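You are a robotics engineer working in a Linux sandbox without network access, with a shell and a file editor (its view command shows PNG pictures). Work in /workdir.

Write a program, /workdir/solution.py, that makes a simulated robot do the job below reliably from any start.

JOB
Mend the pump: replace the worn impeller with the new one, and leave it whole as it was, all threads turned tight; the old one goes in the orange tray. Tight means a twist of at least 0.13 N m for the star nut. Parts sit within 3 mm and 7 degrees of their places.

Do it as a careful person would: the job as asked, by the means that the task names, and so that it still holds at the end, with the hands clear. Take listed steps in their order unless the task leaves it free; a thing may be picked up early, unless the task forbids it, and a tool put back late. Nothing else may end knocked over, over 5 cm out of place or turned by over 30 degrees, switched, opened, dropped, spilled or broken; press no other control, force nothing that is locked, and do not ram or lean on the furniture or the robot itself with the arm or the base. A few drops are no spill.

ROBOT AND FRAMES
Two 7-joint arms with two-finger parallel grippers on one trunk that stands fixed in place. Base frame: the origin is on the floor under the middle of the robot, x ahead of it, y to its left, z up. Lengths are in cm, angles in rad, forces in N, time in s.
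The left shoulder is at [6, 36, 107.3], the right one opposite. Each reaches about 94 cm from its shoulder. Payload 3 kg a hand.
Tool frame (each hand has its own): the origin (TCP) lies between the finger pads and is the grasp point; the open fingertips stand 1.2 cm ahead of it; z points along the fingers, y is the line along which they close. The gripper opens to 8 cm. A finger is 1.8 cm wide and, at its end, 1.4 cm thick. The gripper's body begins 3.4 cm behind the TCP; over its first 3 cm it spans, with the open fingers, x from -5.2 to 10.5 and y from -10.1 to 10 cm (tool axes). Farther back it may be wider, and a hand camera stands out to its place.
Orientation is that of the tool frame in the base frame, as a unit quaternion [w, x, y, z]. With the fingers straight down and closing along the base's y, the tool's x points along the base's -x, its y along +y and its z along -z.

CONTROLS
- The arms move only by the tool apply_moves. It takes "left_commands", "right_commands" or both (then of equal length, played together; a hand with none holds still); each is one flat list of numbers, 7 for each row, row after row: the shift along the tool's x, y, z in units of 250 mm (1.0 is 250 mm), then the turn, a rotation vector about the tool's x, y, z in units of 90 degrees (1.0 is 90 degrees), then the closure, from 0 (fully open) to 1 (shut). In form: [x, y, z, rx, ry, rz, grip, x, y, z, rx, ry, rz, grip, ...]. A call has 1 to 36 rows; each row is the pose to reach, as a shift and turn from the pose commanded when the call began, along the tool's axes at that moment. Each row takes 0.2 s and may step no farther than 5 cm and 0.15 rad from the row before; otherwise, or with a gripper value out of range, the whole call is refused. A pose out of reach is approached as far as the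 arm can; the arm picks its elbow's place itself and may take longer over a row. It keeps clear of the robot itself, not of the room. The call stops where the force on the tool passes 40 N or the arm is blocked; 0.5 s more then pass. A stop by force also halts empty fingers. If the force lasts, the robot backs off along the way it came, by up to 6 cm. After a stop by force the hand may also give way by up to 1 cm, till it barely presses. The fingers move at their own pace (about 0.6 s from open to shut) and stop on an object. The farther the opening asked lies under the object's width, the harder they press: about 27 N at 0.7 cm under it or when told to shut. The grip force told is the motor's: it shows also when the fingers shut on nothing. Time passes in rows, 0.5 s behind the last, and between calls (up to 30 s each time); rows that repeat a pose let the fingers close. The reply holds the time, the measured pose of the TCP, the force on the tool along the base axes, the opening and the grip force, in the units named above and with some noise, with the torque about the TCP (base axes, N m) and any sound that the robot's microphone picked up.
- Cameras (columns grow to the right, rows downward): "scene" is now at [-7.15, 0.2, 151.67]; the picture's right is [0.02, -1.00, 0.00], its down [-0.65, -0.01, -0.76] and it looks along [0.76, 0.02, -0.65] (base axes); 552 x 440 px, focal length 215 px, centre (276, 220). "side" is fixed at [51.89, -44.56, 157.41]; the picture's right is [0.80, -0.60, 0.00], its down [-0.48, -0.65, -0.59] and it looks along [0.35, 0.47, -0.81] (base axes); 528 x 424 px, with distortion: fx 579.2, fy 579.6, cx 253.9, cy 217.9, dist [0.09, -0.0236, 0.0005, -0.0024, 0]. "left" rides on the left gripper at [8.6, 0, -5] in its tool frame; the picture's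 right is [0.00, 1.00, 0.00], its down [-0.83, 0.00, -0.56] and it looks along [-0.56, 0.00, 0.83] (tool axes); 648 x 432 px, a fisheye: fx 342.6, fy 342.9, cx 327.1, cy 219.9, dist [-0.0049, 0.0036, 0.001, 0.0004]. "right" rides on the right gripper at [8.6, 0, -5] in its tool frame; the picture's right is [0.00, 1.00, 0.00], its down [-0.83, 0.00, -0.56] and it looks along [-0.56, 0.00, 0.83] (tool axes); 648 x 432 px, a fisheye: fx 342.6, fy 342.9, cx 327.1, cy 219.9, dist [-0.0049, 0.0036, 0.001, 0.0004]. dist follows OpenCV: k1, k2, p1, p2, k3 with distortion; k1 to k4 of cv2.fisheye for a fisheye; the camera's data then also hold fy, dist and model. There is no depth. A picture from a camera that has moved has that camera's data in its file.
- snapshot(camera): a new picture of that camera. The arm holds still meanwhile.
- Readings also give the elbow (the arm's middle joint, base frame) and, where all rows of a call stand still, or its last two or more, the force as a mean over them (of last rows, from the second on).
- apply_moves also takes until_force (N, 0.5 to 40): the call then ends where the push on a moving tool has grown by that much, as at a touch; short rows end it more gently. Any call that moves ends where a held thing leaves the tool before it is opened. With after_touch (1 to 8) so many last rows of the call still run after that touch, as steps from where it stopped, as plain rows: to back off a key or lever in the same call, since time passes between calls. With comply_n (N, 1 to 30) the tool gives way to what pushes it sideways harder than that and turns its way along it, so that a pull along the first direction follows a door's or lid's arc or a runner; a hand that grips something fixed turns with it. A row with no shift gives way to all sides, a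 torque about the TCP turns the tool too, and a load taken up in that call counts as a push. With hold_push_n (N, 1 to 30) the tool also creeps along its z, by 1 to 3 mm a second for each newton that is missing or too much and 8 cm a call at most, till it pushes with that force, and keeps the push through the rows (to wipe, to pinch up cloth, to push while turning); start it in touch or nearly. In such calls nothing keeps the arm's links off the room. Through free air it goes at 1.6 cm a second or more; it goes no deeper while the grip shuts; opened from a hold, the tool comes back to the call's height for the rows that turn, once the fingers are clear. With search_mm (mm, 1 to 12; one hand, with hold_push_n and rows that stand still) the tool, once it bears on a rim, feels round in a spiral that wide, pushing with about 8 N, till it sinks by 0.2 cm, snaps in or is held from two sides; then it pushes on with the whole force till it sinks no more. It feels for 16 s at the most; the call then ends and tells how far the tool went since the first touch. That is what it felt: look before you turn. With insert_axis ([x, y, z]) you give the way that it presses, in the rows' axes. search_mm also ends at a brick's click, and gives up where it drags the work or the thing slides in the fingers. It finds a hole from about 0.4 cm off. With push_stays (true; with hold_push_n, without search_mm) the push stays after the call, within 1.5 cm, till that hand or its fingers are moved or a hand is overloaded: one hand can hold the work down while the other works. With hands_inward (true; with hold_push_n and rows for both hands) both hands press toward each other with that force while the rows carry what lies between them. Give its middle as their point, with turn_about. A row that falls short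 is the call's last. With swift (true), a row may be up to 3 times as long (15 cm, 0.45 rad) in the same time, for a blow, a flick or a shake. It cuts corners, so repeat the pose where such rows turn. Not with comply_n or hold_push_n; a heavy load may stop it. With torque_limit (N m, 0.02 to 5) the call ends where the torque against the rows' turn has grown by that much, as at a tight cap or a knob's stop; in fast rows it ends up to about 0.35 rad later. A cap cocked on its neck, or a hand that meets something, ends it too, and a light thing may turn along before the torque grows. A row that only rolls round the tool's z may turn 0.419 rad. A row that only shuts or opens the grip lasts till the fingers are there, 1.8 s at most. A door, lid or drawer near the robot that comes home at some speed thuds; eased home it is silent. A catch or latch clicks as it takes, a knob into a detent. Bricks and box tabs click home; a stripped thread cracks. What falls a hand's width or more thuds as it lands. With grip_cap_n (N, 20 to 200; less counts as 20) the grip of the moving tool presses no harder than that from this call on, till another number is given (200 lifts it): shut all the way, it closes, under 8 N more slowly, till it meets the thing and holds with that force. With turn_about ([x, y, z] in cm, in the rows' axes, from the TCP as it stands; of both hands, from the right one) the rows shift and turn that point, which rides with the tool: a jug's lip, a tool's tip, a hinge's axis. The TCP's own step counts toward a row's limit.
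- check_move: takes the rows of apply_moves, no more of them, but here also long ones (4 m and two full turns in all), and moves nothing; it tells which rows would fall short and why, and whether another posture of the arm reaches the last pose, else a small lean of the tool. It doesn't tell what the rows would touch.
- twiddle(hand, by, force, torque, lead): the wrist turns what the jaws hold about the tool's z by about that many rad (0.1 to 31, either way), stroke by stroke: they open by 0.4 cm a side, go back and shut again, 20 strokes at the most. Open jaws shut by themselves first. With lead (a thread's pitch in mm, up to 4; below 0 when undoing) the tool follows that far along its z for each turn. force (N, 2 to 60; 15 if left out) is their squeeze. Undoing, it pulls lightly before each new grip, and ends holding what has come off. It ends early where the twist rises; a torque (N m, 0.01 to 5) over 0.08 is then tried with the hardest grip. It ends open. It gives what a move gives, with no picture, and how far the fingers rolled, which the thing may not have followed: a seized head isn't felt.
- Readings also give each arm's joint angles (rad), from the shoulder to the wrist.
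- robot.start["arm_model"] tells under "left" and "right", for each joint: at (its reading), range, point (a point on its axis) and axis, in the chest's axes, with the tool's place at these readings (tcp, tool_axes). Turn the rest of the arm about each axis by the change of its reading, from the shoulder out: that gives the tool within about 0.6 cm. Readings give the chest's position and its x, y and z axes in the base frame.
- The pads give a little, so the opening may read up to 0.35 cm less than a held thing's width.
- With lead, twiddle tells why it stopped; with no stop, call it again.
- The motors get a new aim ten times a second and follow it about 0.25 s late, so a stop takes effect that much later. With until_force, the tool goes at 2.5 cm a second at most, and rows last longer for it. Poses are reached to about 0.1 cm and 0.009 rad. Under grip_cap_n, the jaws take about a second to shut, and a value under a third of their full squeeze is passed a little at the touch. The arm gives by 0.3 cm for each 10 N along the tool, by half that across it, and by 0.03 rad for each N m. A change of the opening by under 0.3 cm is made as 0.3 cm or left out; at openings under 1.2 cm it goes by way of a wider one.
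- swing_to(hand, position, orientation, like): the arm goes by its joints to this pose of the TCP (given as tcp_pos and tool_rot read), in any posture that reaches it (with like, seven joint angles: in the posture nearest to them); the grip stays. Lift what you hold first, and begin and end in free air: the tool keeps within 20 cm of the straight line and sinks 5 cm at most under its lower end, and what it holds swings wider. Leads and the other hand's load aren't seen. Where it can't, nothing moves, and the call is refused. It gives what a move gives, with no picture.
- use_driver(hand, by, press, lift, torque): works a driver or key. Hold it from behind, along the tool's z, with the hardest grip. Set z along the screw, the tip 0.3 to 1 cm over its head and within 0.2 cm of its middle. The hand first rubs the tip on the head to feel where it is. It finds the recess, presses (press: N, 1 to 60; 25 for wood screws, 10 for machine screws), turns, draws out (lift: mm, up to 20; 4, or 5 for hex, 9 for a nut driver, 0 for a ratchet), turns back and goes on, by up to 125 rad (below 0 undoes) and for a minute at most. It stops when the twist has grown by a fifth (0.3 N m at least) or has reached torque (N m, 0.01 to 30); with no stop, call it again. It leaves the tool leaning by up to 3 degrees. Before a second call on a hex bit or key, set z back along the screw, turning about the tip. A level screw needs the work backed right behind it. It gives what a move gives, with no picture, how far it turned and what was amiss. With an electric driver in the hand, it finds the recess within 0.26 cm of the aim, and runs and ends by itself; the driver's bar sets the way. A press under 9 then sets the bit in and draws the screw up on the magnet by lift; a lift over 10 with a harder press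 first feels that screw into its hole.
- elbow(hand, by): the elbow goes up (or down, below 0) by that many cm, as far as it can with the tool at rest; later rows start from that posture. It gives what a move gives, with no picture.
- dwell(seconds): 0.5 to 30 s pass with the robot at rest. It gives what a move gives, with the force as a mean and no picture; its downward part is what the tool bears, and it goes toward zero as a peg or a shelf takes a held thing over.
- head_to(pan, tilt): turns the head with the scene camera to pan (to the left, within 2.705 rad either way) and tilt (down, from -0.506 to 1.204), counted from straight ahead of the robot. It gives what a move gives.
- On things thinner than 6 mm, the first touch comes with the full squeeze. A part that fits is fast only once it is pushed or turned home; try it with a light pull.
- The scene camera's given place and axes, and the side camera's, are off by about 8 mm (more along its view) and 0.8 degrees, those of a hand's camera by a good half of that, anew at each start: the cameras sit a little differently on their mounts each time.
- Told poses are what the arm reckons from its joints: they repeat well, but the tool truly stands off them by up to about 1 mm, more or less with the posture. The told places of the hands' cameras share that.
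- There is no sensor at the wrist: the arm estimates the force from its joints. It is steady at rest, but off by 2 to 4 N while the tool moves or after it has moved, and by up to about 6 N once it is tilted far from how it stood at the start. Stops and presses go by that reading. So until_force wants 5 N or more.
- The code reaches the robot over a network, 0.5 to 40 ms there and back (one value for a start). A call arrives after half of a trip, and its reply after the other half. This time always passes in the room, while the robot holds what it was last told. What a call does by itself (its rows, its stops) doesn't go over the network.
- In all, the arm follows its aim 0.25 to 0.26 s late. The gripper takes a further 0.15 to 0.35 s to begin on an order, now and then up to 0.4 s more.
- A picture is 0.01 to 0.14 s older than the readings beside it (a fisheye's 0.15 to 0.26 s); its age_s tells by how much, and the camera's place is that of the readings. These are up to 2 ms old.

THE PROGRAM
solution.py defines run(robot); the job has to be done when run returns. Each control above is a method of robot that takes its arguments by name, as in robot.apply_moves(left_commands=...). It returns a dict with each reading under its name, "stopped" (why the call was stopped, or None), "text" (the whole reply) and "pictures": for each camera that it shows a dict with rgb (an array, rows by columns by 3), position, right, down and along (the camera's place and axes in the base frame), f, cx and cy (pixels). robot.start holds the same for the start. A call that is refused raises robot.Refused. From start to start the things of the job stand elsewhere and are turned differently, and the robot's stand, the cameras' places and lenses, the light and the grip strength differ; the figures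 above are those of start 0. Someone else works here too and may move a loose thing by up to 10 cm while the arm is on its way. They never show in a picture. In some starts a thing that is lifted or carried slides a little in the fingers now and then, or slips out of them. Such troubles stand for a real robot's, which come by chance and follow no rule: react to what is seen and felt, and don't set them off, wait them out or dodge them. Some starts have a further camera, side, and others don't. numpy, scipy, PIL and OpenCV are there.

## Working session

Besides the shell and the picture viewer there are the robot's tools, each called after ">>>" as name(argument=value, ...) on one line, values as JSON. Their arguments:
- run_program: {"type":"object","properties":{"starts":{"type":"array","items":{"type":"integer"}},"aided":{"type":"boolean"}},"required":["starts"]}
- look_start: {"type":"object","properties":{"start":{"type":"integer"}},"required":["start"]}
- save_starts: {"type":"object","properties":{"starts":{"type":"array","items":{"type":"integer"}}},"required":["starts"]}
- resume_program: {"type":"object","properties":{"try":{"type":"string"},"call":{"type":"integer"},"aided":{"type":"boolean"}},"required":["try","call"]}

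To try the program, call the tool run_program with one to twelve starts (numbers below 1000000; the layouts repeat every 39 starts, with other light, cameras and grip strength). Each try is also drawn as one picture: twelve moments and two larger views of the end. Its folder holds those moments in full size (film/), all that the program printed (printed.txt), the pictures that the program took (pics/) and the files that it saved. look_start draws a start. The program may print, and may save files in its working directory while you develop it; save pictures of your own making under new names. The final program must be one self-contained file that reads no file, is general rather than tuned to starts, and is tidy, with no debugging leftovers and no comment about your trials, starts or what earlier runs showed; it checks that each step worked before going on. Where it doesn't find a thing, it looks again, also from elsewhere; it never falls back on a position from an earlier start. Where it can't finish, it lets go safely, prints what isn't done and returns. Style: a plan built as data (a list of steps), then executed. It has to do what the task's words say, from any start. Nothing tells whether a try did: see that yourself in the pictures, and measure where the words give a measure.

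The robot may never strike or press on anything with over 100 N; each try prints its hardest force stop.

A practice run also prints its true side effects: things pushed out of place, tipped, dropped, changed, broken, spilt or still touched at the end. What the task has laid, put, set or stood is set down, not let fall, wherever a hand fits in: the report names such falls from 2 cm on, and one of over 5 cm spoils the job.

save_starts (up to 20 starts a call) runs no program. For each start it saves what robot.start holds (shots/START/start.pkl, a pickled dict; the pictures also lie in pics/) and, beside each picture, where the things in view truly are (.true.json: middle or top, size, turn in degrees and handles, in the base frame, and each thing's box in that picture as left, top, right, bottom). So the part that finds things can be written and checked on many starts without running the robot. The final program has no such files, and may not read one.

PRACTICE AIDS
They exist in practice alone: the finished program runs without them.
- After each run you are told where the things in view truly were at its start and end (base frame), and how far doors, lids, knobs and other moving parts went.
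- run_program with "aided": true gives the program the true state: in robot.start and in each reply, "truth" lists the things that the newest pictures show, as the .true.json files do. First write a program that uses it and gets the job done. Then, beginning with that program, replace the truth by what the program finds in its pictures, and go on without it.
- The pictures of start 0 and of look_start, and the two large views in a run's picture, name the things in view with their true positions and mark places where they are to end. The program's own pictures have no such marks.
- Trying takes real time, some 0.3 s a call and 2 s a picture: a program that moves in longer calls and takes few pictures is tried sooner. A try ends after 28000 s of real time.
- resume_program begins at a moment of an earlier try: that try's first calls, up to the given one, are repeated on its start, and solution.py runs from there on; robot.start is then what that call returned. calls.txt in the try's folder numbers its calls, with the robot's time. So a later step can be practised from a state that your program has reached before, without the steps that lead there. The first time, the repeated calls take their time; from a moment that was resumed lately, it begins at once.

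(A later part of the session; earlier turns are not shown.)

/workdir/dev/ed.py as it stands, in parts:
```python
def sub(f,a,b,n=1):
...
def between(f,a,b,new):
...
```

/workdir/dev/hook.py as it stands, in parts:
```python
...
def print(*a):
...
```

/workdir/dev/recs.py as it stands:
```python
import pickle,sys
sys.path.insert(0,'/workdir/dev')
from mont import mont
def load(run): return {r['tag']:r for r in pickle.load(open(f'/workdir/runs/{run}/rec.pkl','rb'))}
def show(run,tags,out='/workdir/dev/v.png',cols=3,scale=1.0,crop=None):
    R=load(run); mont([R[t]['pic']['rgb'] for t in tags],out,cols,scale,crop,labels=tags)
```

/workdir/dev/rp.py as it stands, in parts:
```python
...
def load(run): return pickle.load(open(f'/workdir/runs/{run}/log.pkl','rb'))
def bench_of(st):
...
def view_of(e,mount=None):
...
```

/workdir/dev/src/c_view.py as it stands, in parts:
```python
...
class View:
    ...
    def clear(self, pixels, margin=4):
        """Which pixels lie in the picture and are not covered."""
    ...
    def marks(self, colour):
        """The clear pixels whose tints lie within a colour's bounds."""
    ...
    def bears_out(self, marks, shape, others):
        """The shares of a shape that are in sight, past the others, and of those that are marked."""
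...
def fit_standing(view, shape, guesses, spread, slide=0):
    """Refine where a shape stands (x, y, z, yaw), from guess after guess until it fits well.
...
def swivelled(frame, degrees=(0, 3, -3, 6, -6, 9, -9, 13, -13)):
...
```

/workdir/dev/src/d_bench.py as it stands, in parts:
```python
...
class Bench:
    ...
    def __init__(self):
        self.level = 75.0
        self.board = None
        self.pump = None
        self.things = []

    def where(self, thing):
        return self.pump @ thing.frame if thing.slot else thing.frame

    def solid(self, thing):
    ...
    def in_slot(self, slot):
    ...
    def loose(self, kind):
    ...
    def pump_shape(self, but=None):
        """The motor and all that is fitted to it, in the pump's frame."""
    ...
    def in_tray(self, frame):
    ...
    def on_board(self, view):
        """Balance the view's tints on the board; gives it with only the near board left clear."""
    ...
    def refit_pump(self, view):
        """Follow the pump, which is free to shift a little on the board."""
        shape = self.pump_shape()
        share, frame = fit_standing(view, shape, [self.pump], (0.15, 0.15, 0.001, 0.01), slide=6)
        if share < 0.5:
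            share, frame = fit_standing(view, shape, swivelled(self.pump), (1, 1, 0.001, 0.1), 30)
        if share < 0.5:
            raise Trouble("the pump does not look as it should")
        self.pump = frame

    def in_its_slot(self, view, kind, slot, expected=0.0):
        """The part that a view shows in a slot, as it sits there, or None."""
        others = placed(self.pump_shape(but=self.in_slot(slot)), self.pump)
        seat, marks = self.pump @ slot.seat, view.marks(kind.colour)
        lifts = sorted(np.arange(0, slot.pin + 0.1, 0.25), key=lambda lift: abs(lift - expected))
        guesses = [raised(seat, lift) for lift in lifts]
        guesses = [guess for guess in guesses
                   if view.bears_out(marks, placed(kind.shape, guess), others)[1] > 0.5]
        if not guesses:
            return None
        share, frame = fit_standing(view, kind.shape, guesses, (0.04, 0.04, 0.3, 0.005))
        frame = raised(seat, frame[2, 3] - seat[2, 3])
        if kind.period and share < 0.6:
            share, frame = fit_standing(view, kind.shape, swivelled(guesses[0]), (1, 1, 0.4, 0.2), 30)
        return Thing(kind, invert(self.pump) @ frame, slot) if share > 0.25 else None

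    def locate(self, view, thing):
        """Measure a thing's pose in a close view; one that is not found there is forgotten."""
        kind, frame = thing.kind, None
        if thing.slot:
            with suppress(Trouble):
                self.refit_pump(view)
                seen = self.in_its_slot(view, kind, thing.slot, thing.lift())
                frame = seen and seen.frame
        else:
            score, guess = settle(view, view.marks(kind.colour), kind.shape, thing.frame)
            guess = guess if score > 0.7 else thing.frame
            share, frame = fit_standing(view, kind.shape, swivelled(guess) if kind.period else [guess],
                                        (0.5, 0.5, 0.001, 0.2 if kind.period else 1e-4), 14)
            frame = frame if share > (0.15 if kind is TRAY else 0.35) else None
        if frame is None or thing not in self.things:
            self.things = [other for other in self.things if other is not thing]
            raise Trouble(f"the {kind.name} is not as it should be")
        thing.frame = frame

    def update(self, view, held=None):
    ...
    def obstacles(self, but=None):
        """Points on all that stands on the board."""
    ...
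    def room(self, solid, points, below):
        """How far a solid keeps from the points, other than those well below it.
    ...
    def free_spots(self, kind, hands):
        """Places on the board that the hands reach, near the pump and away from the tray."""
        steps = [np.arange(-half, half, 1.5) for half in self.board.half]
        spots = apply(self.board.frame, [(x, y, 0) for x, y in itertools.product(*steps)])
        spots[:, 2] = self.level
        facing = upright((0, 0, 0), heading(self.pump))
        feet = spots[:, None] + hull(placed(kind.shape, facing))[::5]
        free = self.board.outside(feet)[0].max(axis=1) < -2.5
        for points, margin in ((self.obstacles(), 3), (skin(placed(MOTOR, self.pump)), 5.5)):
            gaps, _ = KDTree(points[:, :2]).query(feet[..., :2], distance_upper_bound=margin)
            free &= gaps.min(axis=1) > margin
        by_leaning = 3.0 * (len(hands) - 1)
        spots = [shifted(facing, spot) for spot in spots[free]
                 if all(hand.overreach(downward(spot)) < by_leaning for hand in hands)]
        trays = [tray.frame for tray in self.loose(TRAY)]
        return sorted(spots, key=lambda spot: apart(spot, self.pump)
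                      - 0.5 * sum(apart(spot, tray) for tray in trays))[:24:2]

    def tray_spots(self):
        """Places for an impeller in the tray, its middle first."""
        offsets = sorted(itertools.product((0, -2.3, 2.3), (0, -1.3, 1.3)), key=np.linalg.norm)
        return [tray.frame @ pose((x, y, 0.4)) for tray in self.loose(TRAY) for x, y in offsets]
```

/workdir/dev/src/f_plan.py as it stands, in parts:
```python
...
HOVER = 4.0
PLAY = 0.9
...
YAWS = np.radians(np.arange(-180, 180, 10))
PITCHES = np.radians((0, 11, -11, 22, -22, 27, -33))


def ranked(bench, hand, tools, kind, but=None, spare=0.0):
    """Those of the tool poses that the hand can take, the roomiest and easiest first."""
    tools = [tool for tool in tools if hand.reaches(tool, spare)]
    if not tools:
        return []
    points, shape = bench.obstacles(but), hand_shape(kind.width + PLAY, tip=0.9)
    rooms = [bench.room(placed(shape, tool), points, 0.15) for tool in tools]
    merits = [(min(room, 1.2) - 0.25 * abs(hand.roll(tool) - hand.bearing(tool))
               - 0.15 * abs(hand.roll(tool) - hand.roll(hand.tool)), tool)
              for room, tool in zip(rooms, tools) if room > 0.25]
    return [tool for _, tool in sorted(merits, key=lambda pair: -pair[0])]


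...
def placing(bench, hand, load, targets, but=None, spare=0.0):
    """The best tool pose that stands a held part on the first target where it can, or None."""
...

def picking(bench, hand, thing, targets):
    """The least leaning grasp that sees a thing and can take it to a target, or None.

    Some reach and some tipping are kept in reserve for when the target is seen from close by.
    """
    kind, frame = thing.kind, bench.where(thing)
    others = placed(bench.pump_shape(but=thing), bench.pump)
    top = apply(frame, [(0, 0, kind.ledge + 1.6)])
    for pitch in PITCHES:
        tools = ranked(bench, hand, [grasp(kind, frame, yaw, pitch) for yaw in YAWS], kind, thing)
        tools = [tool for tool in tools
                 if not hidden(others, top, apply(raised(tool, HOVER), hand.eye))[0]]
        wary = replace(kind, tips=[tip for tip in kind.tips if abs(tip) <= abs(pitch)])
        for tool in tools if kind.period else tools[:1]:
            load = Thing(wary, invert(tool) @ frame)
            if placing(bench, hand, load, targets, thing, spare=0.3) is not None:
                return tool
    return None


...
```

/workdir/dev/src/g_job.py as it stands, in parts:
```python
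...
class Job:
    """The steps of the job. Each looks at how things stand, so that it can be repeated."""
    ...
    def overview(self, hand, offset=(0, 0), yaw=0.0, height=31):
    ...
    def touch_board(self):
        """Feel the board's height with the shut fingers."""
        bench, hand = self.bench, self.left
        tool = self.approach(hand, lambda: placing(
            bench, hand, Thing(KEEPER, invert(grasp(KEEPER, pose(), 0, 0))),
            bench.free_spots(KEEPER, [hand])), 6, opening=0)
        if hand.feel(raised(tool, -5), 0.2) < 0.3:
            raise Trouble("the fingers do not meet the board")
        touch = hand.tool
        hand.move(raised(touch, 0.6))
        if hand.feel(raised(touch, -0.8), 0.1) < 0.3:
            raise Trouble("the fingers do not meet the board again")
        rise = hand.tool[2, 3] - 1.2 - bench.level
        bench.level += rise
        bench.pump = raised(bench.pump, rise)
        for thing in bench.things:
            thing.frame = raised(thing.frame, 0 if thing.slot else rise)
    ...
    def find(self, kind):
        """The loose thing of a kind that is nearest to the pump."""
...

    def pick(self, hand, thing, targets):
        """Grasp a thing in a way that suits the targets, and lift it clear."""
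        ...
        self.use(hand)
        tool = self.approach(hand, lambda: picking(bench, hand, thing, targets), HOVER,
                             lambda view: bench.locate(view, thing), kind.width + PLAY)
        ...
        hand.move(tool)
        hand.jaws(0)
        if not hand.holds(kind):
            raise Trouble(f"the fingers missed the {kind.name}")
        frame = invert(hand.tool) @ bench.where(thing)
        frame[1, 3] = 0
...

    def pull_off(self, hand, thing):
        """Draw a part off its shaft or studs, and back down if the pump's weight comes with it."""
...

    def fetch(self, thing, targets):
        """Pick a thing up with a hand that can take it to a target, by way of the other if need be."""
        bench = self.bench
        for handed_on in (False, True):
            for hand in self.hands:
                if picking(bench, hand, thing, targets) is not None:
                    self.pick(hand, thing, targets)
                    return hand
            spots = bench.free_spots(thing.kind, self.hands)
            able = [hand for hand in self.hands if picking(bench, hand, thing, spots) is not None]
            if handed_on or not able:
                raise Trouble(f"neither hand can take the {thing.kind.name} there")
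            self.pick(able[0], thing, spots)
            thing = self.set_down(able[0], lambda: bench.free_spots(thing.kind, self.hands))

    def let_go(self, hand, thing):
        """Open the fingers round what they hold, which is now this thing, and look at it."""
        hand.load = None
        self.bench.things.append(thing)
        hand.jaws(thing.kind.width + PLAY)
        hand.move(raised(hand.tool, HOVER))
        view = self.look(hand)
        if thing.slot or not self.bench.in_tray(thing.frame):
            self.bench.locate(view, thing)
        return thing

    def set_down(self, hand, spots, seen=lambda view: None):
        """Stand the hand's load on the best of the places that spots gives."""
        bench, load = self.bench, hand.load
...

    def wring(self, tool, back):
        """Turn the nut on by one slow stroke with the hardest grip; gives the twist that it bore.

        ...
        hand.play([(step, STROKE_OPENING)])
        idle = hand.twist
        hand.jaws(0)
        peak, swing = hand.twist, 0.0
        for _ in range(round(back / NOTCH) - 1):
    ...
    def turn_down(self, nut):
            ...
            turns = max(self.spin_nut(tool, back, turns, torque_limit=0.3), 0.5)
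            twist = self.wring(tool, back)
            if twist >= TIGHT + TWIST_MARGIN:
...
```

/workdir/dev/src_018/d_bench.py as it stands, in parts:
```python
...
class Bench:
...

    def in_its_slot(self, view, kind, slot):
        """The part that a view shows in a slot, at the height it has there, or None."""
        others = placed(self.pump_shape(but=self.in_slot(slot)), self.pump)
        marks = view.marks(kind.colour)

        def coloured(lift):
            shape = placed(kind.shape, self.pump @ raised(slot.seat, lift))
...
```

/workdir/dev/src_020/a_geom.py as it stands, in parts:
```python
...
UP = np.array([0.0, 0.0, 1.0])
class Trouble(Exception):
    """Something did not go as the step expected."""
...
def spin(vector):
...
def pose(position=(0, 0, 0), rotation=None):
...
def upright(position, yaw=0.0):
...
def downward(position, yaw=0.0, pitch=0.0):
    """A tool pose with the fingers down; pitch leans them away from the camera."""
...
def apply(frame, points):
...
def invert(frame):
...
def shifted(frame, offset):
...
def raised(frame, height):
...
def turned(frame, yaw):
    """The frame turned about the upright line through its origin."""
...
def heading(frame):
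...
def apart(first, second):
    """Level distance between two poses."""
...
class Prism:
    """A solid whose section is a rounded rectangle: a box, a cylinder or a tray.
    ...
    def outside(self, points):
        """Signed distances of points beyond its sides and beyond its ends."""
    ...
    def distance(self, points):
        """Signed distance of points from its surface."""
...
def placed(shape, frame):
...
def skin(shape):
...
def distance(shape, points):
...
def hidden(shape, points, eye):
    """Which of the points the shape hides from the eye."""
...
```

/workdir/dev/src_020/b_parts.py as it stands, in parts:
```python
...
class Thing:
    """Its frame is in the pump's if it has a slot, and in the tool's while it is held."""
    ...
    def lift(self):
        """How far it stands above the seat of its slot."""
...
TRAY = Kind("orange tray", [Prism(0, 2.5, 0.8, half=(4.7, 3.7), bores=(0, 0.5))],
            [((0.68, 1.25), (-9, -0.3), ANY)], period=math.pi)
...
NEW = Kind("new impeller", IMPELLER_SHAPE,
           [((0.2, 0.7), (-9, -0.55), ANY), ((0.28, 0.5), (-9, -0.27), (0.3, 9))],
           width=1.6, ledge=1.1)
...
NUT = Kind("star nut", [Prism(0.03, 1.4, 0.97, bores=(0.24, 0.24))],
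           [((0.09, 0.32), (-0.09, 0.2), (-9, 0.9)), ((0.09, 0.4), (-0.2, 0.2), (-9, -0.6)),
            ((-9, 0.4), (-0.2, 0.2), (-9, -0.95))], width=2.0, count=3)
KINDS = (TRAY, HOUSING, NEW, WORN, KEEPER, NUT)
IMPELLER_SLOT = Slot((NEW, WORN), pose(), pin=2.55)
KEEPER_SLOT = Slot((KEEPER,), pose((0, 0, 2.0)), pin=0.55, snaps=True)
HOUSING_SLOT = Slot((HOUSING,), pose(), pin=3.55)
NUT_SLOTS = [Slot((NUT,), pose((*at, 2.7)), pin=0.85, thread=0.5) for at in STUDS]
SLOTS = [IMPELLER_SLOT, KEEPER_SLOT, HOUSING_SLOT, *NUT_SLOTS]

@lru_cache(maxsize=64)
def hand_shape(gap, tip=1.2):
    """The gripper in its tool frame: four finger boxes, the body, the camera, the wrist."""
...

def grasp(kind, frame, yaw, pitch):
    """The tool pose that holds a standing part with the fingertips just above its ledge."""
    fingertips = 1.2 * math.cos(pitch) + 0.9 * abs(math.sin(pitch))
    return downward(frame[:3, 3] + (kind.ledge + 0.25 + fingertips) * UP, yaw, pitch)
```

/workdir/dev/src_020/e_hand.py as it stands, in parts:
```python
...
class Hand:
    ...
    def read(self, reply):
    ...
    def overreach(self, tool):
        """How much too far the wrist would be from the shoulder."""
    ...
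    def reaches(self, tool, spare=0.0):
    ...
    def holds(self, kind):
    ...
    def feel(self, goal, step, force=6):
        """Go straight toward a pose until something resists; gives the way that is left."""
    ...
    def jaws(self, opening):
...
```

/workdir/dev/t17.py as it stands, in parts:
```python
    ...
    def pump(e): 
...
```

```bash
cd /workdir; cat dev/vt.py | head -20; cat > dev/t29.py <<'E'
# Monte Carlo: a parked part is moved by 5-10 cm; can the planner still finish?
exec(open('/workdir/dev/vt.py').read().split('def mkview')[0])
L=pickle.load(open('/workdir/dev/layouts.pkl','rb'))
class Fake:
    def __init__(s,st): s.start=st
exec(os.environ.get('PATCH',''))
rng=np.random.default_rng(int(sys.argv[1])); N=int(sys.argv[2]); res=[]
def sweep(b,hh,th,t):
    pts=b.obstacles(th); sh=hand_shape(th.kind.width+PLAY,tip=1.2); sh2=placed(th.kind.shape,invert(t)@b.where(th))
    return min(distance(placed(sh+sh2,raised(t,z)),pts).min() for z in np.arange(0,7,0.5))
for s in map(int,sys.argv[3:]):
    st=pickle.load(open(f'/workdir/shots/{s}/start.pkl','rb')); j=Job(Fake(st)); b=j.bench; h=j.left; l=L[s]
    b.level=75.1; b.pump=pose((*l['c'],79.7)); b.board=Prism(-1,0,half=(14.7,32.7),frame=pose((l['c'][0]-2.5,l['c'][1],75.1)))
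    b.things=[Thing(sl.kinds[-1],sl.seat,sl) for sl in SLOTS]+[Thing(NEW,pose((*l['new'],75.1))),Thing(TRAY,upright((*l['tray'],75.1),radians(l['tyaw'])))]
    h.tool=j.overview(h); j.right.tool=j.right.rest
    for sl in (*NUT_SLOTS,HOUSING_SLOT,KEEPER_SLOT):
        th=b.in_slot(sl); sp=b.free_spots(th.kind,[h]); t=picking(b,h,th,sp); ld=Thing(th.kind,invert(t)@b.where(th)); b.things.remove(th)
        b.things.append(Thing(th.kind,placing(b,h,ld,sp)@ld.frame))
    b.things.remove(b.in_slot(IMPELLER_SLOT)); base=list(b.things)
    def way(th,targets):
        for hh in j.hands:
            t=picking(b,hh,th,targets)
            if t is not None: return hh,t,''
        sp=b.free_spots(th.kind,j.hands)
        for hh in j.hands:
            t=picking(b,hh,th,sp)
            if t is not None: return hh,t,'relay'
    for n in range(N):
        b.things=[copy.copy(t) for t in base]; mov=[t for t in b.things if t.kind is not TRAY][rng.integers(6)]; f0=mov.frame
        for _ in range(100):
            a=rng.uniform(0,math.tau); mov.frame=turned(shifted(f0,rng.uniform(5,10)*np.array([math.cos(a),math.sin(a),0])),rng.uniform(-.3,.3))
            P=skin(b.solid(mov))
            if b.board.outside(P)[0].max()<-0.5 and KDTree(b.obstacles(mov)[:,:2]).query(P[:,:2])[0].min()>0.4 and not b.in_tray(mov.frame) and apart(mov.frame,b.pump)>4: break
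        rel=(mov.frame[:2,3]-l['c']).round(1).tolist(); verdict='ok'
        for sl in SLOTS:
            C=sorted(b.loose(sl.kinds[0]),key=lambda t:apart(t.frame,b.pump)); got=None
            for th in C if os.environ.get('ANY') else C[:1]:
                near=th is mov or apart(th.frame,mov.frame)<14
                got=way(th,[b.pump@sl.seat]) if near else (h,None,'')
                if got: break
            if not got: verdict='STUCK '+('moved ' if th is mov else 'other ')+th.kind.name; break
            if got[1] is not None:
                sw=sweep(b,got[0],th,got[1])
                if sw<0.02: verdict='SWEEP %.2f %s'%(sw,th.kind.name)
                if got[2] and verdict=='ok': verdict='ok relay'
            b.things.remove(th); b.things.append(Thing(th.kind,sl.seat,sl))
        print(s,l['c'],mov.kind.name,rel,verdict,flush=True)
E
sed -i '2i import os' dev/t29.py; (timeout 560 python3 dev/t29.py 1 25 0 3 5 12 > /tmp/mc1.txt 2>&1 & timeout 560 python3 dev/t29.py 2 25 1 25 27 38 > /tmp/mc2.txt 2>&1; wait); cat /tmp/mc[12].txt | wc -l; grep -v " ok$" /tmp/mc[12].txt -h
```

```text
import sys,glob,time,pickle
sys.path.insert(0,'/workdir/dev')
from recs import load
from mont import mont
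src=''.join(open(f).read() for f in sorted(glob.glob('/workdir/dev/src/*.py')))
exec(compile(src,'main','exec'))
from PIL import Image,ImageDraw
def tool(r): return pose(r['p'],r['R'])
def mkview(r,mount=np.eye(4)):
    v=View(r['pic'],mount,[(hand_shape(r['gap'])[:4],tool(r))]); return v
def overlay(s,frame,S=3,pad=25,box=None,gam=0.75):
    px=s.view.lens(apply(frame,s.points))
    if box is None:
        lo=np.maximum(px.min(0)-pad,0).astype(int); hi=np.minimum(px.max(0)+pad,s.view.size).astype(int)
    else: lo,hi=np.array(box[:2]),np.array(box[2:])
    im=(np.clip(s.view.rgb[lo[1]:hi[1],lo[0]:hi[0]]/255,0,1)**gam*255).astype('uint8')
    im=cv2.resize(im,None,fx=S,fy=S,interpolation=cv2.INTER_CUBIC)
    ok=(np.abs(s.misses(frame))<1.2)&(s.weights>0)
    for p,o in zip((px-lo+0.5)*S-0.5,ok): cv2.circle(im,(int(round(p[0])),int(round(p[1]))),1,(0,255,0) if o else (255,0,0),-1)
    return im
200
0 [77.  1.] new impeller [8.4, 4.6] STUCK moved new impeller
0 [77.  1.] star nut [-0.4, 5.3] STUCK moved star nut
0 [77.  1.] new impeller [7.3, 7.4] STUCK moved new impeller
3 [82. 11.] keeper [-3.2, 11.8] STUCK moved keeper
3 [82. 11.] star nut [7.9, 8.8] STUCK moved star nut
5 [82. 21.] star nut [-1.5, 5.7] STUCK moved star nut
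5 [82. 21.] star nut [6.3, 6.6] STUCK moved star nut
12 [82. 11.] star nut [4.2, 5.4] STUCK moved star nut
12 [82. 11.] star nut [8.7, 9.2] STUCK moved star nut
1 [77. 16.] star nut [-0.5, 5.3] STUCK moved star nut
27 [82. 16.] star nut [-7.4, -1.0] STUCK moved star nut
27 [82. 16.] star nut [5.3, 7.3] STUCK moved star nut
38 [77. 21.] star nut [-0.8, 5.7] STUCK moved star nut
38 [77. 21.] star nut [6.9, 1.1] STUCK moved star nut
```

```bash
cd /workdir; export ANY=1 PATCH='PITCHES=np.radians((0, 11, -11, 22, -22, 27, -33, -45))'; time (timeout 560 python3 dev/t29.py 1 25 0 3 5 12 > /tmp/mc1.txt 2>&1 & timeout 560 python3 dev/t29.py 2 25 1 25 27 38 > /tmp/mc2.txt 2>&1; wait); cat /tmp/mc[12].txt | wc -l; grep -v " ok$" /tmp/mc[12].txt -h; python3 -c "
import pickle;L=pickle.load(open('/workdir/dev/layouts.pkl','rb'))
print([(s,[round(float(L[s]['new'][k]-L[s]['c'][k])) for k in (0,1)]) for s in range(39)])"
```

```text
200
0 [77.  1.] new impeller [8.4, 4.6] STUCK moved new impeller
0 [77.  1.] star nut [-0.4, 5.3] STUCK moved star nut
0 [77.  1.] new impeller [7.3, 7.4] STUCK moved new impeller
3 [82. 11.] keeper [-3.2, 11.8] STUCK moved keeper
3 [82. 11.] star nut [7.9, 8.8] STUCK moved star nut
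5 [82. 21.] star nut [6.3, 6.6] STUCK moved star nut
12 [82. 11.] star nut [4.2, 5.4] STUCK moved star nut
12 [82. 11.] star nut [8.7, 9.2] STUCK moved star nut
1 [77. 16.] star nut [-0.5, 5.3] STUCK moved star nut
27 [82. 16.] star nut [-7.4, -1.0] STUCK moved star nut
27 [82. 16.] star nut [5.3, 7.3] STUCK moved star nut
38 [77. 21.] star nut [6.9, 1.1] STUCK moved star nut
[(0, [2, 12]), (1, [-9, -18]), (2, [-10, -12]), (3, [-13, 0]), (4, [-9, -14]), (5, [-13, -9]), (6, [-9, -13]), (7, [-6, -9]), (8, [-7, -20]), (9, [-7, -20]), (10, [-14, -6]), (11, [-4, 11]), (12, [-10, -12]), (13, [-14, -15]), (14, [-14, -5]), (15, [-10, -11]), (16, [-1, -8]), (17, [-12, -19]), (18, [-5, -20]), (19, [-10, -19]), (20, [-7, -20]), (21, [-14, -9]), (22, [-5, -15]), (23, [-4, -13]), (24, [-14, -4]), (25, [-12, -17]), (26, [-9, -19]), (27, [-13, -18]), (28, [-5, 12]), (29, [-12, -16]), (30, [0, 10]), (31, [-8, -18]), (32, [-6, -8]), (33, [-13, -7]), (34, [-5, -18]), (35, [-9, -12]), (36, [-8, 11]), (37, [-8, -14]), (38, [-2, -10])]
real	3m23.466s
user	6m26.596s
sys	0m0.609s
```

```bash
cd /workdir; python3 - <<'E'
s=open('dev/t29.py').read()
s=s.replace("break\n            if got[1]","pickle.dump((s,b.pump,b.board.frame,[(t.kind.name,t.frame,SLOTS.index(t.slot) if t.slot else None) for t in b.things],b.things.index(th),SLOTS.index(sl)),open(f'/tmp/stuck_{sys.argv[1]}_{s}_{n}.pkl','wb')); break\n            if got[1]")
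open('dev/t29.py','w').write(s)
E
rm -f /tmp/stuck_*; export ANY=1; (timeout 560 python3 dev/t29.py 1 25 0 3 5 12 > /tmp/mc1.txt 2>&1 & timeout 560 python3 dev/t29.py 2 25 1 25 27 38 > /tmp/mc2.txt 2>&1; wait); cat > dev/t30.py <<'E'
exec(open('/workdir/dev/vt.py').read().split('def mkview')[0])
import os
class Fake:
    def __init__(s,st): s.start=st
KN={k.name:k for k in KINDS}
def stuck(f):
    s,pump,bf,th,i,sl=pickle.load(open(f,'rb'))
    j=Job(Fake(pickle.load(open(f'/workdir/shots/{s}/start.pkl','rb')))); b=j.bench
    b.level=75.1; b.pump=pump; b.board=Prism(-1,0,half=(14.7,32.7),frame=bf); b.things=[Thing(KN[n],fr,None if k is None else SLOTS[k]) for n,fr,k in th]
    j.left.tool=j.overview(j.left); j.right.tool=j.right.rest
    return j,b,b.things[i],SLOTS[sl]
if __name__=='__main__':
  for f in sorted(glob.glob('/tmp/stuck_*.pkl')):
    j,b,th,sl=stuck(f); kind=th.kind; pts=b.obstacles(th); sh=hand_shape(kind.width+PLAY,tip=.9)
    others=placed(b.pump_shape(),b.pump); top=apply(th.frame,[(0,0,kind.ledge+1.6)]); out=[]
    for h in j.hands:
        best=[]
        for p in (0,11,-11,22,-22,27,-33,-39,-45):
            for y in range(-180,180,5):
                t=grasp(kind,th.frame,radians(y),radians(p))
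                if not h.reaches(t): continue
                best.append((round(b.room(placed(sh,t),pts,.15),2),y,p,'hid' if hidden(others,top,apply(raised(t,HOVER),h.eye))[0] else ''))
        best.sort(reverse=True); out.append('%s n%d %s'%(h.side[0],len(best),' '.join('%.2f/%d/%d%s'%x for x in best[:3])))
    print(f[11:-4],kind.name,b.pump[:2,3],(th.frame[:2,3]-b.pump[:2,3]).round(1),*out)
E
python3 dev/t30.py
```

```text
1_0_23 new impeller [77.  1.] [7.3 7.4] l n98 0.23/-150/-22 0.11/-155/-22 0.10/-165/-22 r n0 
1_0_4 new impeller [77.  1.] [8.4 4.6] l n67 -0.49/-180/-22 -0.72/175/-22 -0.72/-5/22 r n0 
1_0_6 star nut [77.  1.] [-0.4  5.3] l n318 -0.07/75/-45 -0.11/75/-39 -0.18/75/-33 r n118 -0.65/145/-45 -1.04/150/-45 -1.32/150/-39
1_12_12 star nut [82. 11.] [4.2 5.4] l n103 -1.02/-70/27 -1.45/40/22hid -1.51/-65/27 r n0 
1_12_21 star nut [82. 11.] [8.7 9.2] l n32 -1.04/-15/27 -1.10/-10/27 -1.21/-155/-39 r n0 
1_3_14 keeper [82. 11.] [-3.2 11.8] l n382 0.19/-40/-11 0.14/-45/0 0.14/-65/0 r n0 
1_3_18 star nut [82. 11.] [7.9 8.8] l n44 -0.93/5/27 -0.95/-155/-33 -1.11/15/27 r n0 
1_5_1 star nut [82. 21.] [-1.5  5.7] l n358 0.66/90/-45 0.63/90/-39 0.46/85/-45 r n0 
1_5_10 star nut [82. 21.] [6.3 6.6] l n102 -0.82/-160/-22 -1.07/15/22 -1.07/-165/-22 r n0 
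2_1_6 star nut [77. 16.] [-0.5  5.3] l n410 0.13/85/-45 0.07/85/-39 -0.04/80/-39 r n0 
2_27_23 star nut [82. 16.] [5.3 7.3] l n113 -0.56/-65/27 -0.85/-65/22 -0.91/-155/-22 r n0 
2_27_9 star nut [82. 16.] [-7.4 -1. ] l n414 0.21/-180/-45 0.14/-180/-39 0.10/-180/-33 r n44 0.21/-180/-45 0.14/-180/-39 0.10/-180/-33
2_38_0 star nut [77. 21.] [-0.8  5.7] l n438 0.65/90/-45 0.62/90/-39 0.46/85/-45 r n0 
2_38_22 star nut [77. 21.] [6.9 1.1] l n193 -1.02/35/11hid -1.08/40/11 -1.16/45/11 r n0 
```

```bash
cd /workdir; python3 - <<'E'
exec(open('/workdir/dev/ed.py').read())
sub('d_bench.py','''        """Places on the board that the hands reach, near the pump and away from the tray."""''','''        """Places on the board in easy reach of the hands, near the pump and away from the tray."""''')
between('d_bench.py','''        by_leaning = 3.0''','''    def tray_spots''','''        by_leaning, costs = 3.0 * (len(hands) - 1), []
        for spot in (shifted(facing, spot) for spot in spots[free]):
            stretch = max(hand.overreach(downward(spot[:3, 3])) for hand in hands)
            aside = sum(apart(spot, tray.frame) for tray in self.loose(TRAY))
            if stretch < by_leaning:
                costs.append((apart(spot, self.pump) - 0.5 * aside + max(stretch + 8, 0), spot))
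        return [spot for _, spot in sorted(costs, key=lambda pair: pair[0])[:24:2]]

''')
sub('f_plan.py','PITCHES = np.radians((0, 11, -11, 22, -22, 27, -33))','PITCHES = np.radians((0, 11, -11, 22, -22, 27, -33, -45))')
s=open('dev/t29.py').read()
s=s.replace("base=list(b.things)","base=list(b.things); print(s,[(t.frame[:2,3]-l['c']).round().tolist() for t in base[-5:]],file=sys.stderr)")
open('dev/t29.py','w').write(s)
E
rm -f /tmp/stuck_*; export ANY=1; (timeout 560 python3 dev/t29.py 1 50 0 3 5 12 > /tmp/mc1.txt & timeout 560 python3 dev/t29.py 2 50 1 25 27 38 > /tmp/mc2.txt ; wait); cat /tmp/mc[12].txt | wc -l; grep -v " ok$" /tmp/mc[12].txt -h | grep -v STUCK; python3 dev/t30.py
```

```text
400
0 [77.  1.] star nut [1.5, 15.2] SWEEP -0.05 new impeller
0 [77.  1.] star nut [-4.8, 5.6] SWEEP -0.20 star nut
1 [77. 16.] star nut [0.1, 5.7] SWEEP -0.00 star nut
27 [82. 16.] star nut [-1.5, 5.7] SWEEP 0.01 star nut
27 [82. 16.] star nut [-7.5, 2.3] SWEEP -0.01 star nut
38 [77. 21.] star nut [1.6, 5.2] SWEEP -0.01 star nut
1_12_30 keeper [82. 11.] [-6.3 13.7] l n441 0.19/-75/-11 0.17/-70/-11 0.14/-70/0 r n0 
2_1_21 star nut [77. 16.] [-2.4  5.6] l n446 0.36/85/-45 0.31/85/-39hid 0.30/85/-33hid r n0 
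2_1_28 keeper [77. 16.] [-7.2 -2.9] l n473 0.20/-180/0 0.13/-175/-11 0.13/-175/-39 r n166 0.13/-175/-11 0.13/-175/-39 0.10/5/22
2_25_3 star nut [82. 11.] [-7.4 -1. ] l n390 0.21/-180/-45 0.14/-180/-39 0.10/-180/-33 r n103 0.21/-180/-45 0.14/-180/-39 0.10/-180/-33
2_27_3 star nut [82. 16.] [-5.1  5.4] l n401 0.24/85/-22 0.20/85/-45 0.13/85/-39 r n0 0 [[-5.0, 11.0], [-11.0, 8.0], [-7.0, 15.0], [-7.0, 23.0], [-13.0, 3.0]]
1 [[-2.0, 11.0], [-8.0, 11.0], [-13.0, 5.0], [-2.0, 18.0], [-13.0, -1.0]]
25 [[-7.0, 11.0], [-11.0, 8.0], [-8.0, 15.0], [-8.0, 23.0], [-13.0, 3.0]]
3 [[-7.0, 11.0], [-11.0, 8.0], [-8.0, 15.0], [-8.0, 23.0], [-13.0, 12.0]]
27 [[-7.0, 11.0], [-11.0, 8.0], [-13.0, 2.0], [-7.0, 18.0], [-13.0, 12.0]]
5 [[-5.0, 11.0], [-11.0, 8.0], [-7.0, 15.0], [-7.0, 23.0], [-13.0, 3.0]]
38 [[-1.0, 11.0], [-7.0, 11.0], [-2.0, 15.0], [-8.0, 20.0], [-11.0, 8.0]]
12 [[-7.0, 11.0], [-11.0, 8.0], [-13.0, 2.0], [-7.0, 18.0], [-13.0, 12.0]]
```

```bash
cd /workdir; cat > dev/t31.py <<'E'
# colour share and edge share for slots that are full / empty, in the close views
exec(open('/workdir/dev/rp.py').read())
out=[]
for run in sys.argv[2:]:
    L=load(run)['log']; tr=[float(l.split()[0]) for l in open(f'/workdir/runs/{run}/debug.txt') if 'trouble' in l]
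    for i,e in enumerate(L):
        if e['name']!='snapshot' or e['state']['pump'] is None or not e['state']['hands'][0]['cal']: continue
        v,h=view_of(e); b=bench_of(e['state'])
        if h['load'] or apart(h['tool'],b.pump)>6 or h['tool'][2,3]>92 or any(0<e['t']-t<25 for t in tr): continue
        b.on_board(v)
        sh0,fr=fit_standing(v,b.pump_shape(),[b.pump],(0.15,0.15,0.12,0.01),6); dz=fr[2,3]-b.pump[2,3]; b.pump=fr
        out.append(dict(run=run,i=i+1,kind='pump',share=sh0,dz=dz))
        if not b.in_slot(HOUSING_SLOT): continue
        for k,slot in enumerate(NUT_SLOTS):
            if apart(h['tool'],b.pump@slot.seat)>1 and i%3: continue
            th=b.in_slot(slot); others=placed(b.pump_shape(but=th),b.pump); seat=b.pump@slot.seat
            G=[raised(seat,z) for z in (0,.25,.5,.75)]; m=v.marks(NUT.colour); m2=v.marks([((-9,0.62),(-0.32,0.2),(-9,-0.2))]+NUT.colour)
            bo=[v.bears_out(m,placed(NUT.shape,g),others) for g in G]; bo2=[v.bears_out(m2,placed(NUT.shape,g),others)[1] for g in G]
            sh,fr=fit_standing(v,NUT.shape,G,(0.04,0.04,0.3,0.005))
            out.append(dict(run=run,i=i+1,kind='nut',k=k,full=th is not None,own=apart(h['tool'],seat)<1,sight=bo[0][0],col=max(x[1] for x in bo),col2=max(bo2),share=sh,lift=fr[2,3]-seat[2,3]))
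pickle.dump(out,open(sys.argv[1],'wb')); print(len(out))
E
(timeout 570 python3 dev/t31.py /tmp/s1.pkl $(ls runs | grep -E "^(024|019)") &  timeout 570 python3 dev/t31.py /tmp/s2.pkl $(ls runs | grep -E "^(020|025)") ; wait); python3 - <<'E'
import pickle,numpy as np
O=pickle.load(open('/tmp/s1.pkl','rb'))+pickle.load(open('/tmp/s2.pkl','rb'))
P=[o for o in O if o['kind']=='pump']; q=[0,.5,2,10,50,90,98,99.5,100]
print('pump',len(P),np.percentile([o['share'] for o in P],q).round(2),np.percentile([o['dz'] for o in P],q).round(2))
for name,f in (('full own',lambda o:o['full'] and o['own']),('full other',lambda o:o['full'] and not o['own'] and o['sight']>.6),('empty',lambda o:not o['full'] and o['sight']>.3)):
    S=[o for o in O if o['kind']=='nut' and f(o)]; print(name,len(S))
    for k in ('col','col2','share'): print('  ',k,np.percentile([o[k] for o in S],q).round(2))
for o in sorted(P,key=lambda o:o['share'])[:8]: print(o['run'],o['i'],round(o['share'],2),round(o['dz'],2))
E
```

```text
Traceback (most recent call last):
  File "<stdin>", line 2, in <module>
FileNotFoundError: [Errno 2] No such file or directory: '/tmp/s1.pkl'
```

```bash
cd /workdir; export OMP_NUM_THREADS=1 OPENBLAS_NUM_THREADS=1; (python3 dev/t31.py /tmp/s1.pkl $(ls runs | grep -E "^(024|019)") &  python3 dev/t31.py /tmp/s2.pkl $(ls runs | grep -E "^(020|025)") ; wait); cat > dev/t31b.py <<'E'
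import pickle,numpy as np
O=pickle.load(open('/tmp/s1.pkl','rb'))+pickle.load(open('/tmp/s2.pkl','rb'))
P=[o for o in O if o['kind']=='pump']; q=[0,.5,2,10,50,90,98,99.5,100]
print('pump',len(P),np.percentile([o['share'] for o in P],q).round(2),np.percentile([o['dz'] for o in P],q).round(2))
for name,f in (('full own',lambda o:o['full'] and o['own']),('full other',lambda o:o['full'] and not o['own'] and o['sight']>.6),('empty',lambda o:not o['full'] and o['sight']>.3)):
    S=[o for o in O if o['kind']=='nut' and f(o)]; print(name,len(S))
    for k in ('col','col2','share'): print('  ',k,np.percentile([o[k] for o in S],q).round(2))
for o in sorted(P,key=lambda o:o['share'])[:8]: print(o['run'],o['i'],round(o['share'],2),round(o['dz'],2))
E
python3 dev/t31b.py
```

```text
Still running in the background as job /tmp/bash_jobs.1000/eff46bd561c5 (pid 9247).
```

```bash
cat /tmp/bash_jobs.1000/eff46bd561c5/stdout /tmp/bash_jobs.1000/eff46bd561c5/stderr
```

```text
1537
1471
pump 1269 [0.62 0.65 0.68 0.71 0.76 0.81 0.84 0.85 0.88] [-0.23 -0.09 -0.06 -0.04 -0.01  0.02  0.04  0.08  0.36]
full own 947
   col [0.37 0.63 0.8  0.88 1.   1.   1.   1.   1.  ]
   col2 [0.86 0.93 0.95 1.   1.   1.   1.   1.   1.  ]
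   share [0.37 0.48 0.51 0.56 0.64 0.73 0.76 0.78 0.81]
full other 403
   col [0.65 0.67 0.77 0.86 1.   1.   1.   1.   1.  ]
   col2 [0.9  0.95 0.98 1.   1.   1.   1.   1.   1.  ]
   share [0.41 0.43 0.48 0.55 0.64 0.76 0.82 0.85 0.87]
empty 317
   col [0.   0.   0.   0.02 0.08 0.3  0.65 0.82 0.92]
   col2 [0.   0.   0.02 0.05 0.26 0.63 0.86 0.95 1.  ]
   share [0.09 0.09 0.1  0.16 0.27 0.43 0.51 0.53 0.58]
025_start216 487 0.62 -0.01
025_start221 403 0.63 0.02
025_start218 423 0.64 -0.03
025_start217 476 0.64 -0.01
025_start218 491 0.65 -0.04
019_start125 432 0.65 -0.04
025_start216 70 0.65 -0.01
025_start217 544 0.66 -0.05
```

```bash
cd /workdir; python3 - <<'E'
import pickle,numpy as np
O=pickle.load(open('/tmp/s1.pkl','rb'))+pickle.load(open('/tmp/s2.pkl','rb'))
P=[o for o in O if o['kind']=='pump']
for o in sorted(P,key=lambda o:-abs(o['dz']))[:7]: print(o['run'],o['i'],round(o['share'],2),round(o['dz'],2))
F=[o for o in O if o['kind']=='nut' and o['full'] and (o['own'] or o['sight']>.6)]; E=[o for o in O if o['kind']=='nut' and not o['full'] and o['sight']>.3]
print('full low',sorted((round(o['col'],2),round(o['share'],2)) for o in F if o['col']+o['share']<1.3))
print('empty high',sorted((round(float(o['col']),2),round(float(o['share']),2)) for o in E if o['col']>.25))
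E
```

```text
020_start152 204 0.77 0.36
020_start152 202 0.83 0.35
020_start152 200 0.83 0.29
025_start213 114 0.87 -0.23
020_start147 206 0.78 -0.23
020_start147 202 0.83 -0.23
020_start147 204 0.83 -0.21
full low [(np.float64(0.37), np.float64(0.65)), (np.float64(0.49), np.float64(0.63)), (np.float64(0.56), np.float64(0.43)), (np.float64(0.57), np.float64(0.7)), (np.float64(0.62), np.float64(0.37)), (np.float64(0.65), np.float64(0.63)), (np.float64(0.68), np.float64(0.56)), (np.float64(0.68), np.float64(0.59)), (np.float64(0.69), np.float64(0.58)), (np.float64(0.69), np.float64(0.6)), (np.float64(0.82), np.float64(0.47))]
empty high [(0.26, 0.3), (0.26, 0.32), (0.26, 0.37), (0.28, 0.23), (0.28, 0.44), (0.3, 0.22), (0.3, 0.28), (0.3, 0.35), (0.3, 0.36), (0.33, 0.16), (0.33, 0.2), (0.33, 0.36), (0.35, 0.21), (0.35, 0.47), (0.37, 0.27), (0.37, 0.51), (0.39, 0.35), (0.4, 0.39), (0.42, 0.22), (0.42, 0.22), (0.42, 0.58), (0.44, 0.37), (0.44, 0.4), (0.51, 0.52), (0.53, 0.36), (0.56, 0.43), (0.58, 0.51), (0.6, 0.25), (0.6, 0.44), (0.63, 0.45), (0.63, 0.47), (0.67, 0.28), (0.67, 0.44), (0.74, 0.48), (0.77, 0.44), (0.79, 0.3), (0.87, 0.2), (0.92, 0.25)]
```

```bash
cd /workdir; python3 - <<'E'
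exec(open('/workdir/dev/ed.py').read())
f='f_plan.py'
sub(f,'PITCHES = np.radians((0, 11, -11, 22, -22, 27, -33, -45))','''PITCHES = np.radians((0, 11, -11, 22, -22, 27, -33))

# A grip is a pitch and the least room that the hand must keep from other things.
GRIPS = [(pitch, 0.25) for pitch in PITCHES]
CRAMPED_GRIPS = [(STEEP, 0.25)] + [(pitch, 0.05) for pitch in (STEEP, *PITCHES)]''')
sub(f,'def ranked(bench, hand, tools, kind, but=None, spare=0.0):','def ranked(bench, hand, tools, kind, but=None, spare=0.0, least=0.25):')
sub(f,'if room > 0.25]','if room > least]')
sub(f,'def picking(bench, hand, thing, targets):','def picking(bench, hand, thing, targets, grips=GRIPS):')
sub(f,'''    for pitch in PITCHES:
        tools = ranked(bench, hand, [grasp(kind, frame, yaw, pitch) for yaw in YAWS], kind, thing)
        tools = [tool for tool in tools
''','''    for pitch, least in grips:
        tools = [grasp(kind, frame, yaw, pitch) for yaw in YAWS]
        tools = [tool for tool in ranked(bench, hand, tools, kind, thing, least=least)
''')
f='b_parts.py'
between(f,'def grasp(','\n\n\n','''def grasp(kind, frame, yaw, pitch):
    """The tool pose that holds a standing part with the fingertips just above its ledge.

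    At the steep pitch the fingers stop short of its middle, so as not to stand out behind it.
    """
    fingertips = 1.2 * math.cos(pitch) + 0.9 * abs(math.sin(pitch))
    offset = (0.4 if pitch == STEEP else 0, 0, kind.ledge + 0.25 + fingertips)
    return downward(frame[:3, 3] + spin(yaw * UP) @ offset, yaw, pitch)''')
sub(f,'''@lru_cache(maxsize=64)''','''STEEP = radians(-45)


@lru_cache(maxsize=64)''')
f='d_bench.py'
sub(f,'''        self.things = []

''','''        self.things = []
        self.lost = []

''')
sub(f,'''[self.pump], (0.15, 0.15, 0.001, 0.01), slide=6)''','''[self.pump], (0.15, 0.15, 0.12, 0.01), slide=6)''')
sub(f,'''swivelled(self.pump), (1, 1, 0.001, 0.1), 30)''','''swivelled(self.pump), (1, 1, 0.12, 0.1), 30)''')
sub(f,'''"""Follow the pump, which is free to shift a little on the board."""''','''"""Follow the pump: it may shift on the board, and the arm's reckoning errs a little."""''')
sub(f,'''    def in_its_slot(self, view, kind, slot, expected=0.0):
        """The part that a view shows in a slot, as it sits there, or None."""
        others = placed(self.pump_shape(but=self.in_slot(slot)), self.pump)
''','''    def in_its_slot(self, view, kind, slot):
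        """The part that a view shows in a slot, as it sits there, or None."""
        known = self.in_slot(slot)
        expected, least = (known.lift(), 0.25) if known else (0.0, 0.5)
        others = placed(self.pump_shape(but=known), self.pump)
''')
sub(f,'others)[1] > 0.5]','others)[1] > least]')
sub(f,'''        """Measure a thing's pose in a close view; one that is not found there is forgotten."""''','''        """Measure a thing's pose in a close view; one that is not found there is lost.

        If other views have since shown a lost thing in the very same place, they are trusted.
        """''')
sub(f,'self.in_its_slot(view, kind, thing.slot, thing.lift())','self.in_its_slot(view, kind, thing.slot)')
sub(f,'''        if frame is None or thing not in self.things:
            self.things = [other for other in self.things if other is not thing]
            raise Trouble(f"the {kind.name} is not as it should be")
        thing.frame = frame
''','''        if frame is not None and thing in self.things:
            thing.frame = frame
        elif not any(lost.kind is kind and apart(self.where(lost), self.where(thing)) < 0.5
                     for lost in self.lost):
            self.lost.append(thing)
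            self.forget(thing)
            raise Trouble(f"the {kind.name} is not as it should be")
        elif thing not in self.things:
            self.things.append(thing)

    def forget(self, thing):
        self.things = [other for other in self.things if other is not thing]
''')
f='g_job.py'
sub(f,'hand.feel(raised(tool, -5), 0.2)','hand.feel(raised(tool, -5), 0.1)')
sub(f,'def pick(self, hand, thing, targets):','def pick(self, hand, thing, targets, grips=GRIPS):')
sub(f,'lambda: picking(bench, hand, thing, targets), HOVER,','lambda: picking(bench, hand, thing, targets, grips), HOVER,')
sub(f,'''        hand.jaws(0)
        if not hand.holds(kind):
            raise Trouble(f"the fingers missed the {kind.name}")
''','''        self.grip(hand, thing)
''')
sub(f,'''    def pull_off(''','''    def grip(self, hand, thing):
        hand.jaws(0)
        if not hand.holds(thing.kind):
            self.bench.forget(thing)
            raise Trouble(f"the fingers missed the {thing.kind.name}")

    def pull_off(''')
between(f,'    def fetch(','    def let_go(','''    def fetch(self, thing, targets):
        """Pick a thing up with a hand that can take it to a target; gives that hand."""
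        for _ in range(3):
            for hand in self.hands:
                if picking(self.bench, hand, thing, targets) is not None:
                    self.pick(hand, thing, targets)
                    return hand
            thing = self.make_room(thing)
        raise Trouble(f"neither hand can take the {thing.kind.name} there")

    def make_room(self, thing):
        """Move a thing to where both hands get at it, or else a neighbour out of its way."""
        bench = self.bench
        neighbours = [other for other in bench.things
                      if other is not thing and not other.slot and not bench.in_tray(other.frame)]
        neighbours.sort(key=lambda other: apart(other.frame, bench.where(thing)))
        for moved, grips, hand in itertools.product([thing, *neighbours[:2]],
                                                    (GRIPS, CRAMPED_GRIPS), self.hands):
            def spots():
                return bench.free_spots(moved.kind, self.hands) or bench.free_spots(moved.kind, [hand])

            if picking(bench, hand, moved, spots(), grips) is not None:
                self.pick(hand, moved, spots(), grips)
                parked = self.set_down(hand, spots)
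                return parked if moved is thing else thing
        raise Trouble(f"neither hand gets at the {thing.kind.name}")

''')
sub(f,'def wring(self, tool, back):\n        """Turn the nut','def wring(self, nut, tool, back):\n        """Turn a nut')
sub(f,'''        idle = hand.twist
        hand.jaws(0)
''','''        idle = hand.twist
        self.grip(hand, nut)
''')
sub(f,'self.wring(tool, back)','self.wring(nut, tool, back)')
E
dev/build.sh; python3 - <<'E'
exec(open('/workdir/dev/rp.py').read())
for p in (-33,-45):
    t=grasp(NUT,pose(),0.0,radians(p)); print(t.round(2)[:3], (invert(t)@pose())[:3,3].round(2))
E
```

```text
1587 solution.py
[[-0.84  0.   -0.54  0.  ]
 [ 0.    1.    0.    0.  ]
 [ 0.54  0.   -0.84  1.75]] [-0.95  0.    1.46]
[[-0.71  0.   -0.71  0.4 ]
 [ 0.    1.    0.    0.  ]
 [ 0.71  0.   -0.71  1.73]] [-0.94  0.    1.51]
```

```bash
cd /workdir; python3 - <<'E'
s=open('dev/t29.py').read()
a=s.index("    def way(th,targets):"); e=s.index("    for n in range(N):")
s=s[:a]+'''    SW=[]
    def fpick(hand,thing,targets,grips=GRIPS):
        t=picking(b,hand,thing,targets,grips); SW.append((sweep(b,hand,thing,t),grips is not GRIPS,desc(t),thing.kind.name)); b.things.remove(thing); hand.load=Thing(thing.kind,invert(t)@thing.frame)
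    def fset(hand,spots):
        p=placing(b,hand,hand.load,spots())
        if p is None: raise Trouble('no place')
        th=Thing(hand.load.kind,p@hand.load.frame); hand.load=None; b.things.append(th); return th
    j.pick=fpick; j.set_down=fset
    def desc(t): return '%.0f/%.0f'%(math.degrees(heading(t)),-math.degrees(math.asin(t[2,0])))
'''+s[e:s.index("        for sl in SLOTS:\n            C=")]+'''        for sl in SLOTS:
            th=j.find(sl.kinds[0]); SW.clear()
            if th is mov or apart(th.frame,mov.frame)<14:
                try: hh=j.fetch(th,[b.pump@sl.seat]); hh.load=None
                except Trouble as tr: verdict='STUCK '+str(tr); break
                if len(SW)>1 or min(SW)[0]<0.02: verdict+=' '+' '.join('%s:%s%s%s'%(n[:4],d,'c'*c,' SWEEP%.2f'%w if w<.02 else '') for w,c,d,n in SW)
            else: b.things.remove(th)
            b.things.append(Thing(th.kind,sl.seat,sl))
        print(s,l['c'],mov.kind.name,rel,verdict,flush=True)
'''
s=s.replace("; print(s,[(t.frame[:2,3]-l['c']).round().tolist() for t in base[-5:]],file=sys.stderr)","")
open('dev/t29.py','w').write(s)
E
export OMP_NUM_THREADS=1 OPENBLAS_NUM_THREADS=1; (timeout 570 python3 dev/t29.py 1 50 0 3 5 12 > /tmp/mc1.txt & timeout 570 python3 dev/t29.py 2 50 1 25 27 38 > /tmp/mc2.txt ; wait); cat /tmp/mc[12].txt | wc -l; grep -v " ok$" /tmp/mc[12].txt -h
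```

```text
384
0 [77.  1.] star nut [1.5, 15.2] ok new :-0/0 SWEEP-0.05
0 [77.  1.] star nut [-4.8, 5.6] ok star:-100/22 SWEEP-0.20
5 [82. 21.] star nut [-1.0, 5.8] ok star:90/-45c star:-20/0
12 [82. 11.] keeper [-6.3, 13.7] ok keep:-70/0c keep:-20/11
1 [77. 16.] star nut [-2.4, 5.6] ok star:70/-45c SWEEP-0.07 star:-20/0
1 [77. 16.] star nut [0.1, 5.7] ok star:80/-45c star:-20/0
1 [77. 16.] keeper [-7.2, -2.9] ok keep:-180/-45c keep:-20/0
25 [82. 11.] star nut [-7.4, -1.0] ok star:-180/-45c star:-20/0
25 [82. 11.] star nut [-7.6, 8.5] ok star:60/-45c star:-20/0
27 [82. 16.] star nut [-5.1, 5.4] ok star:80/-45c SWEEP-0.17 star:-20/0
27 [82. 16.] star nut [-1.5, 5.7] ok star:80/-45c star:-20/0
27 [82. 16.] star nut [-7.5, 2.3] ok star:-180/-45c star:-20/0
38 [77. 21.] star nut [1.6, 5.2] ok star:90/-45c star:-20/0
```

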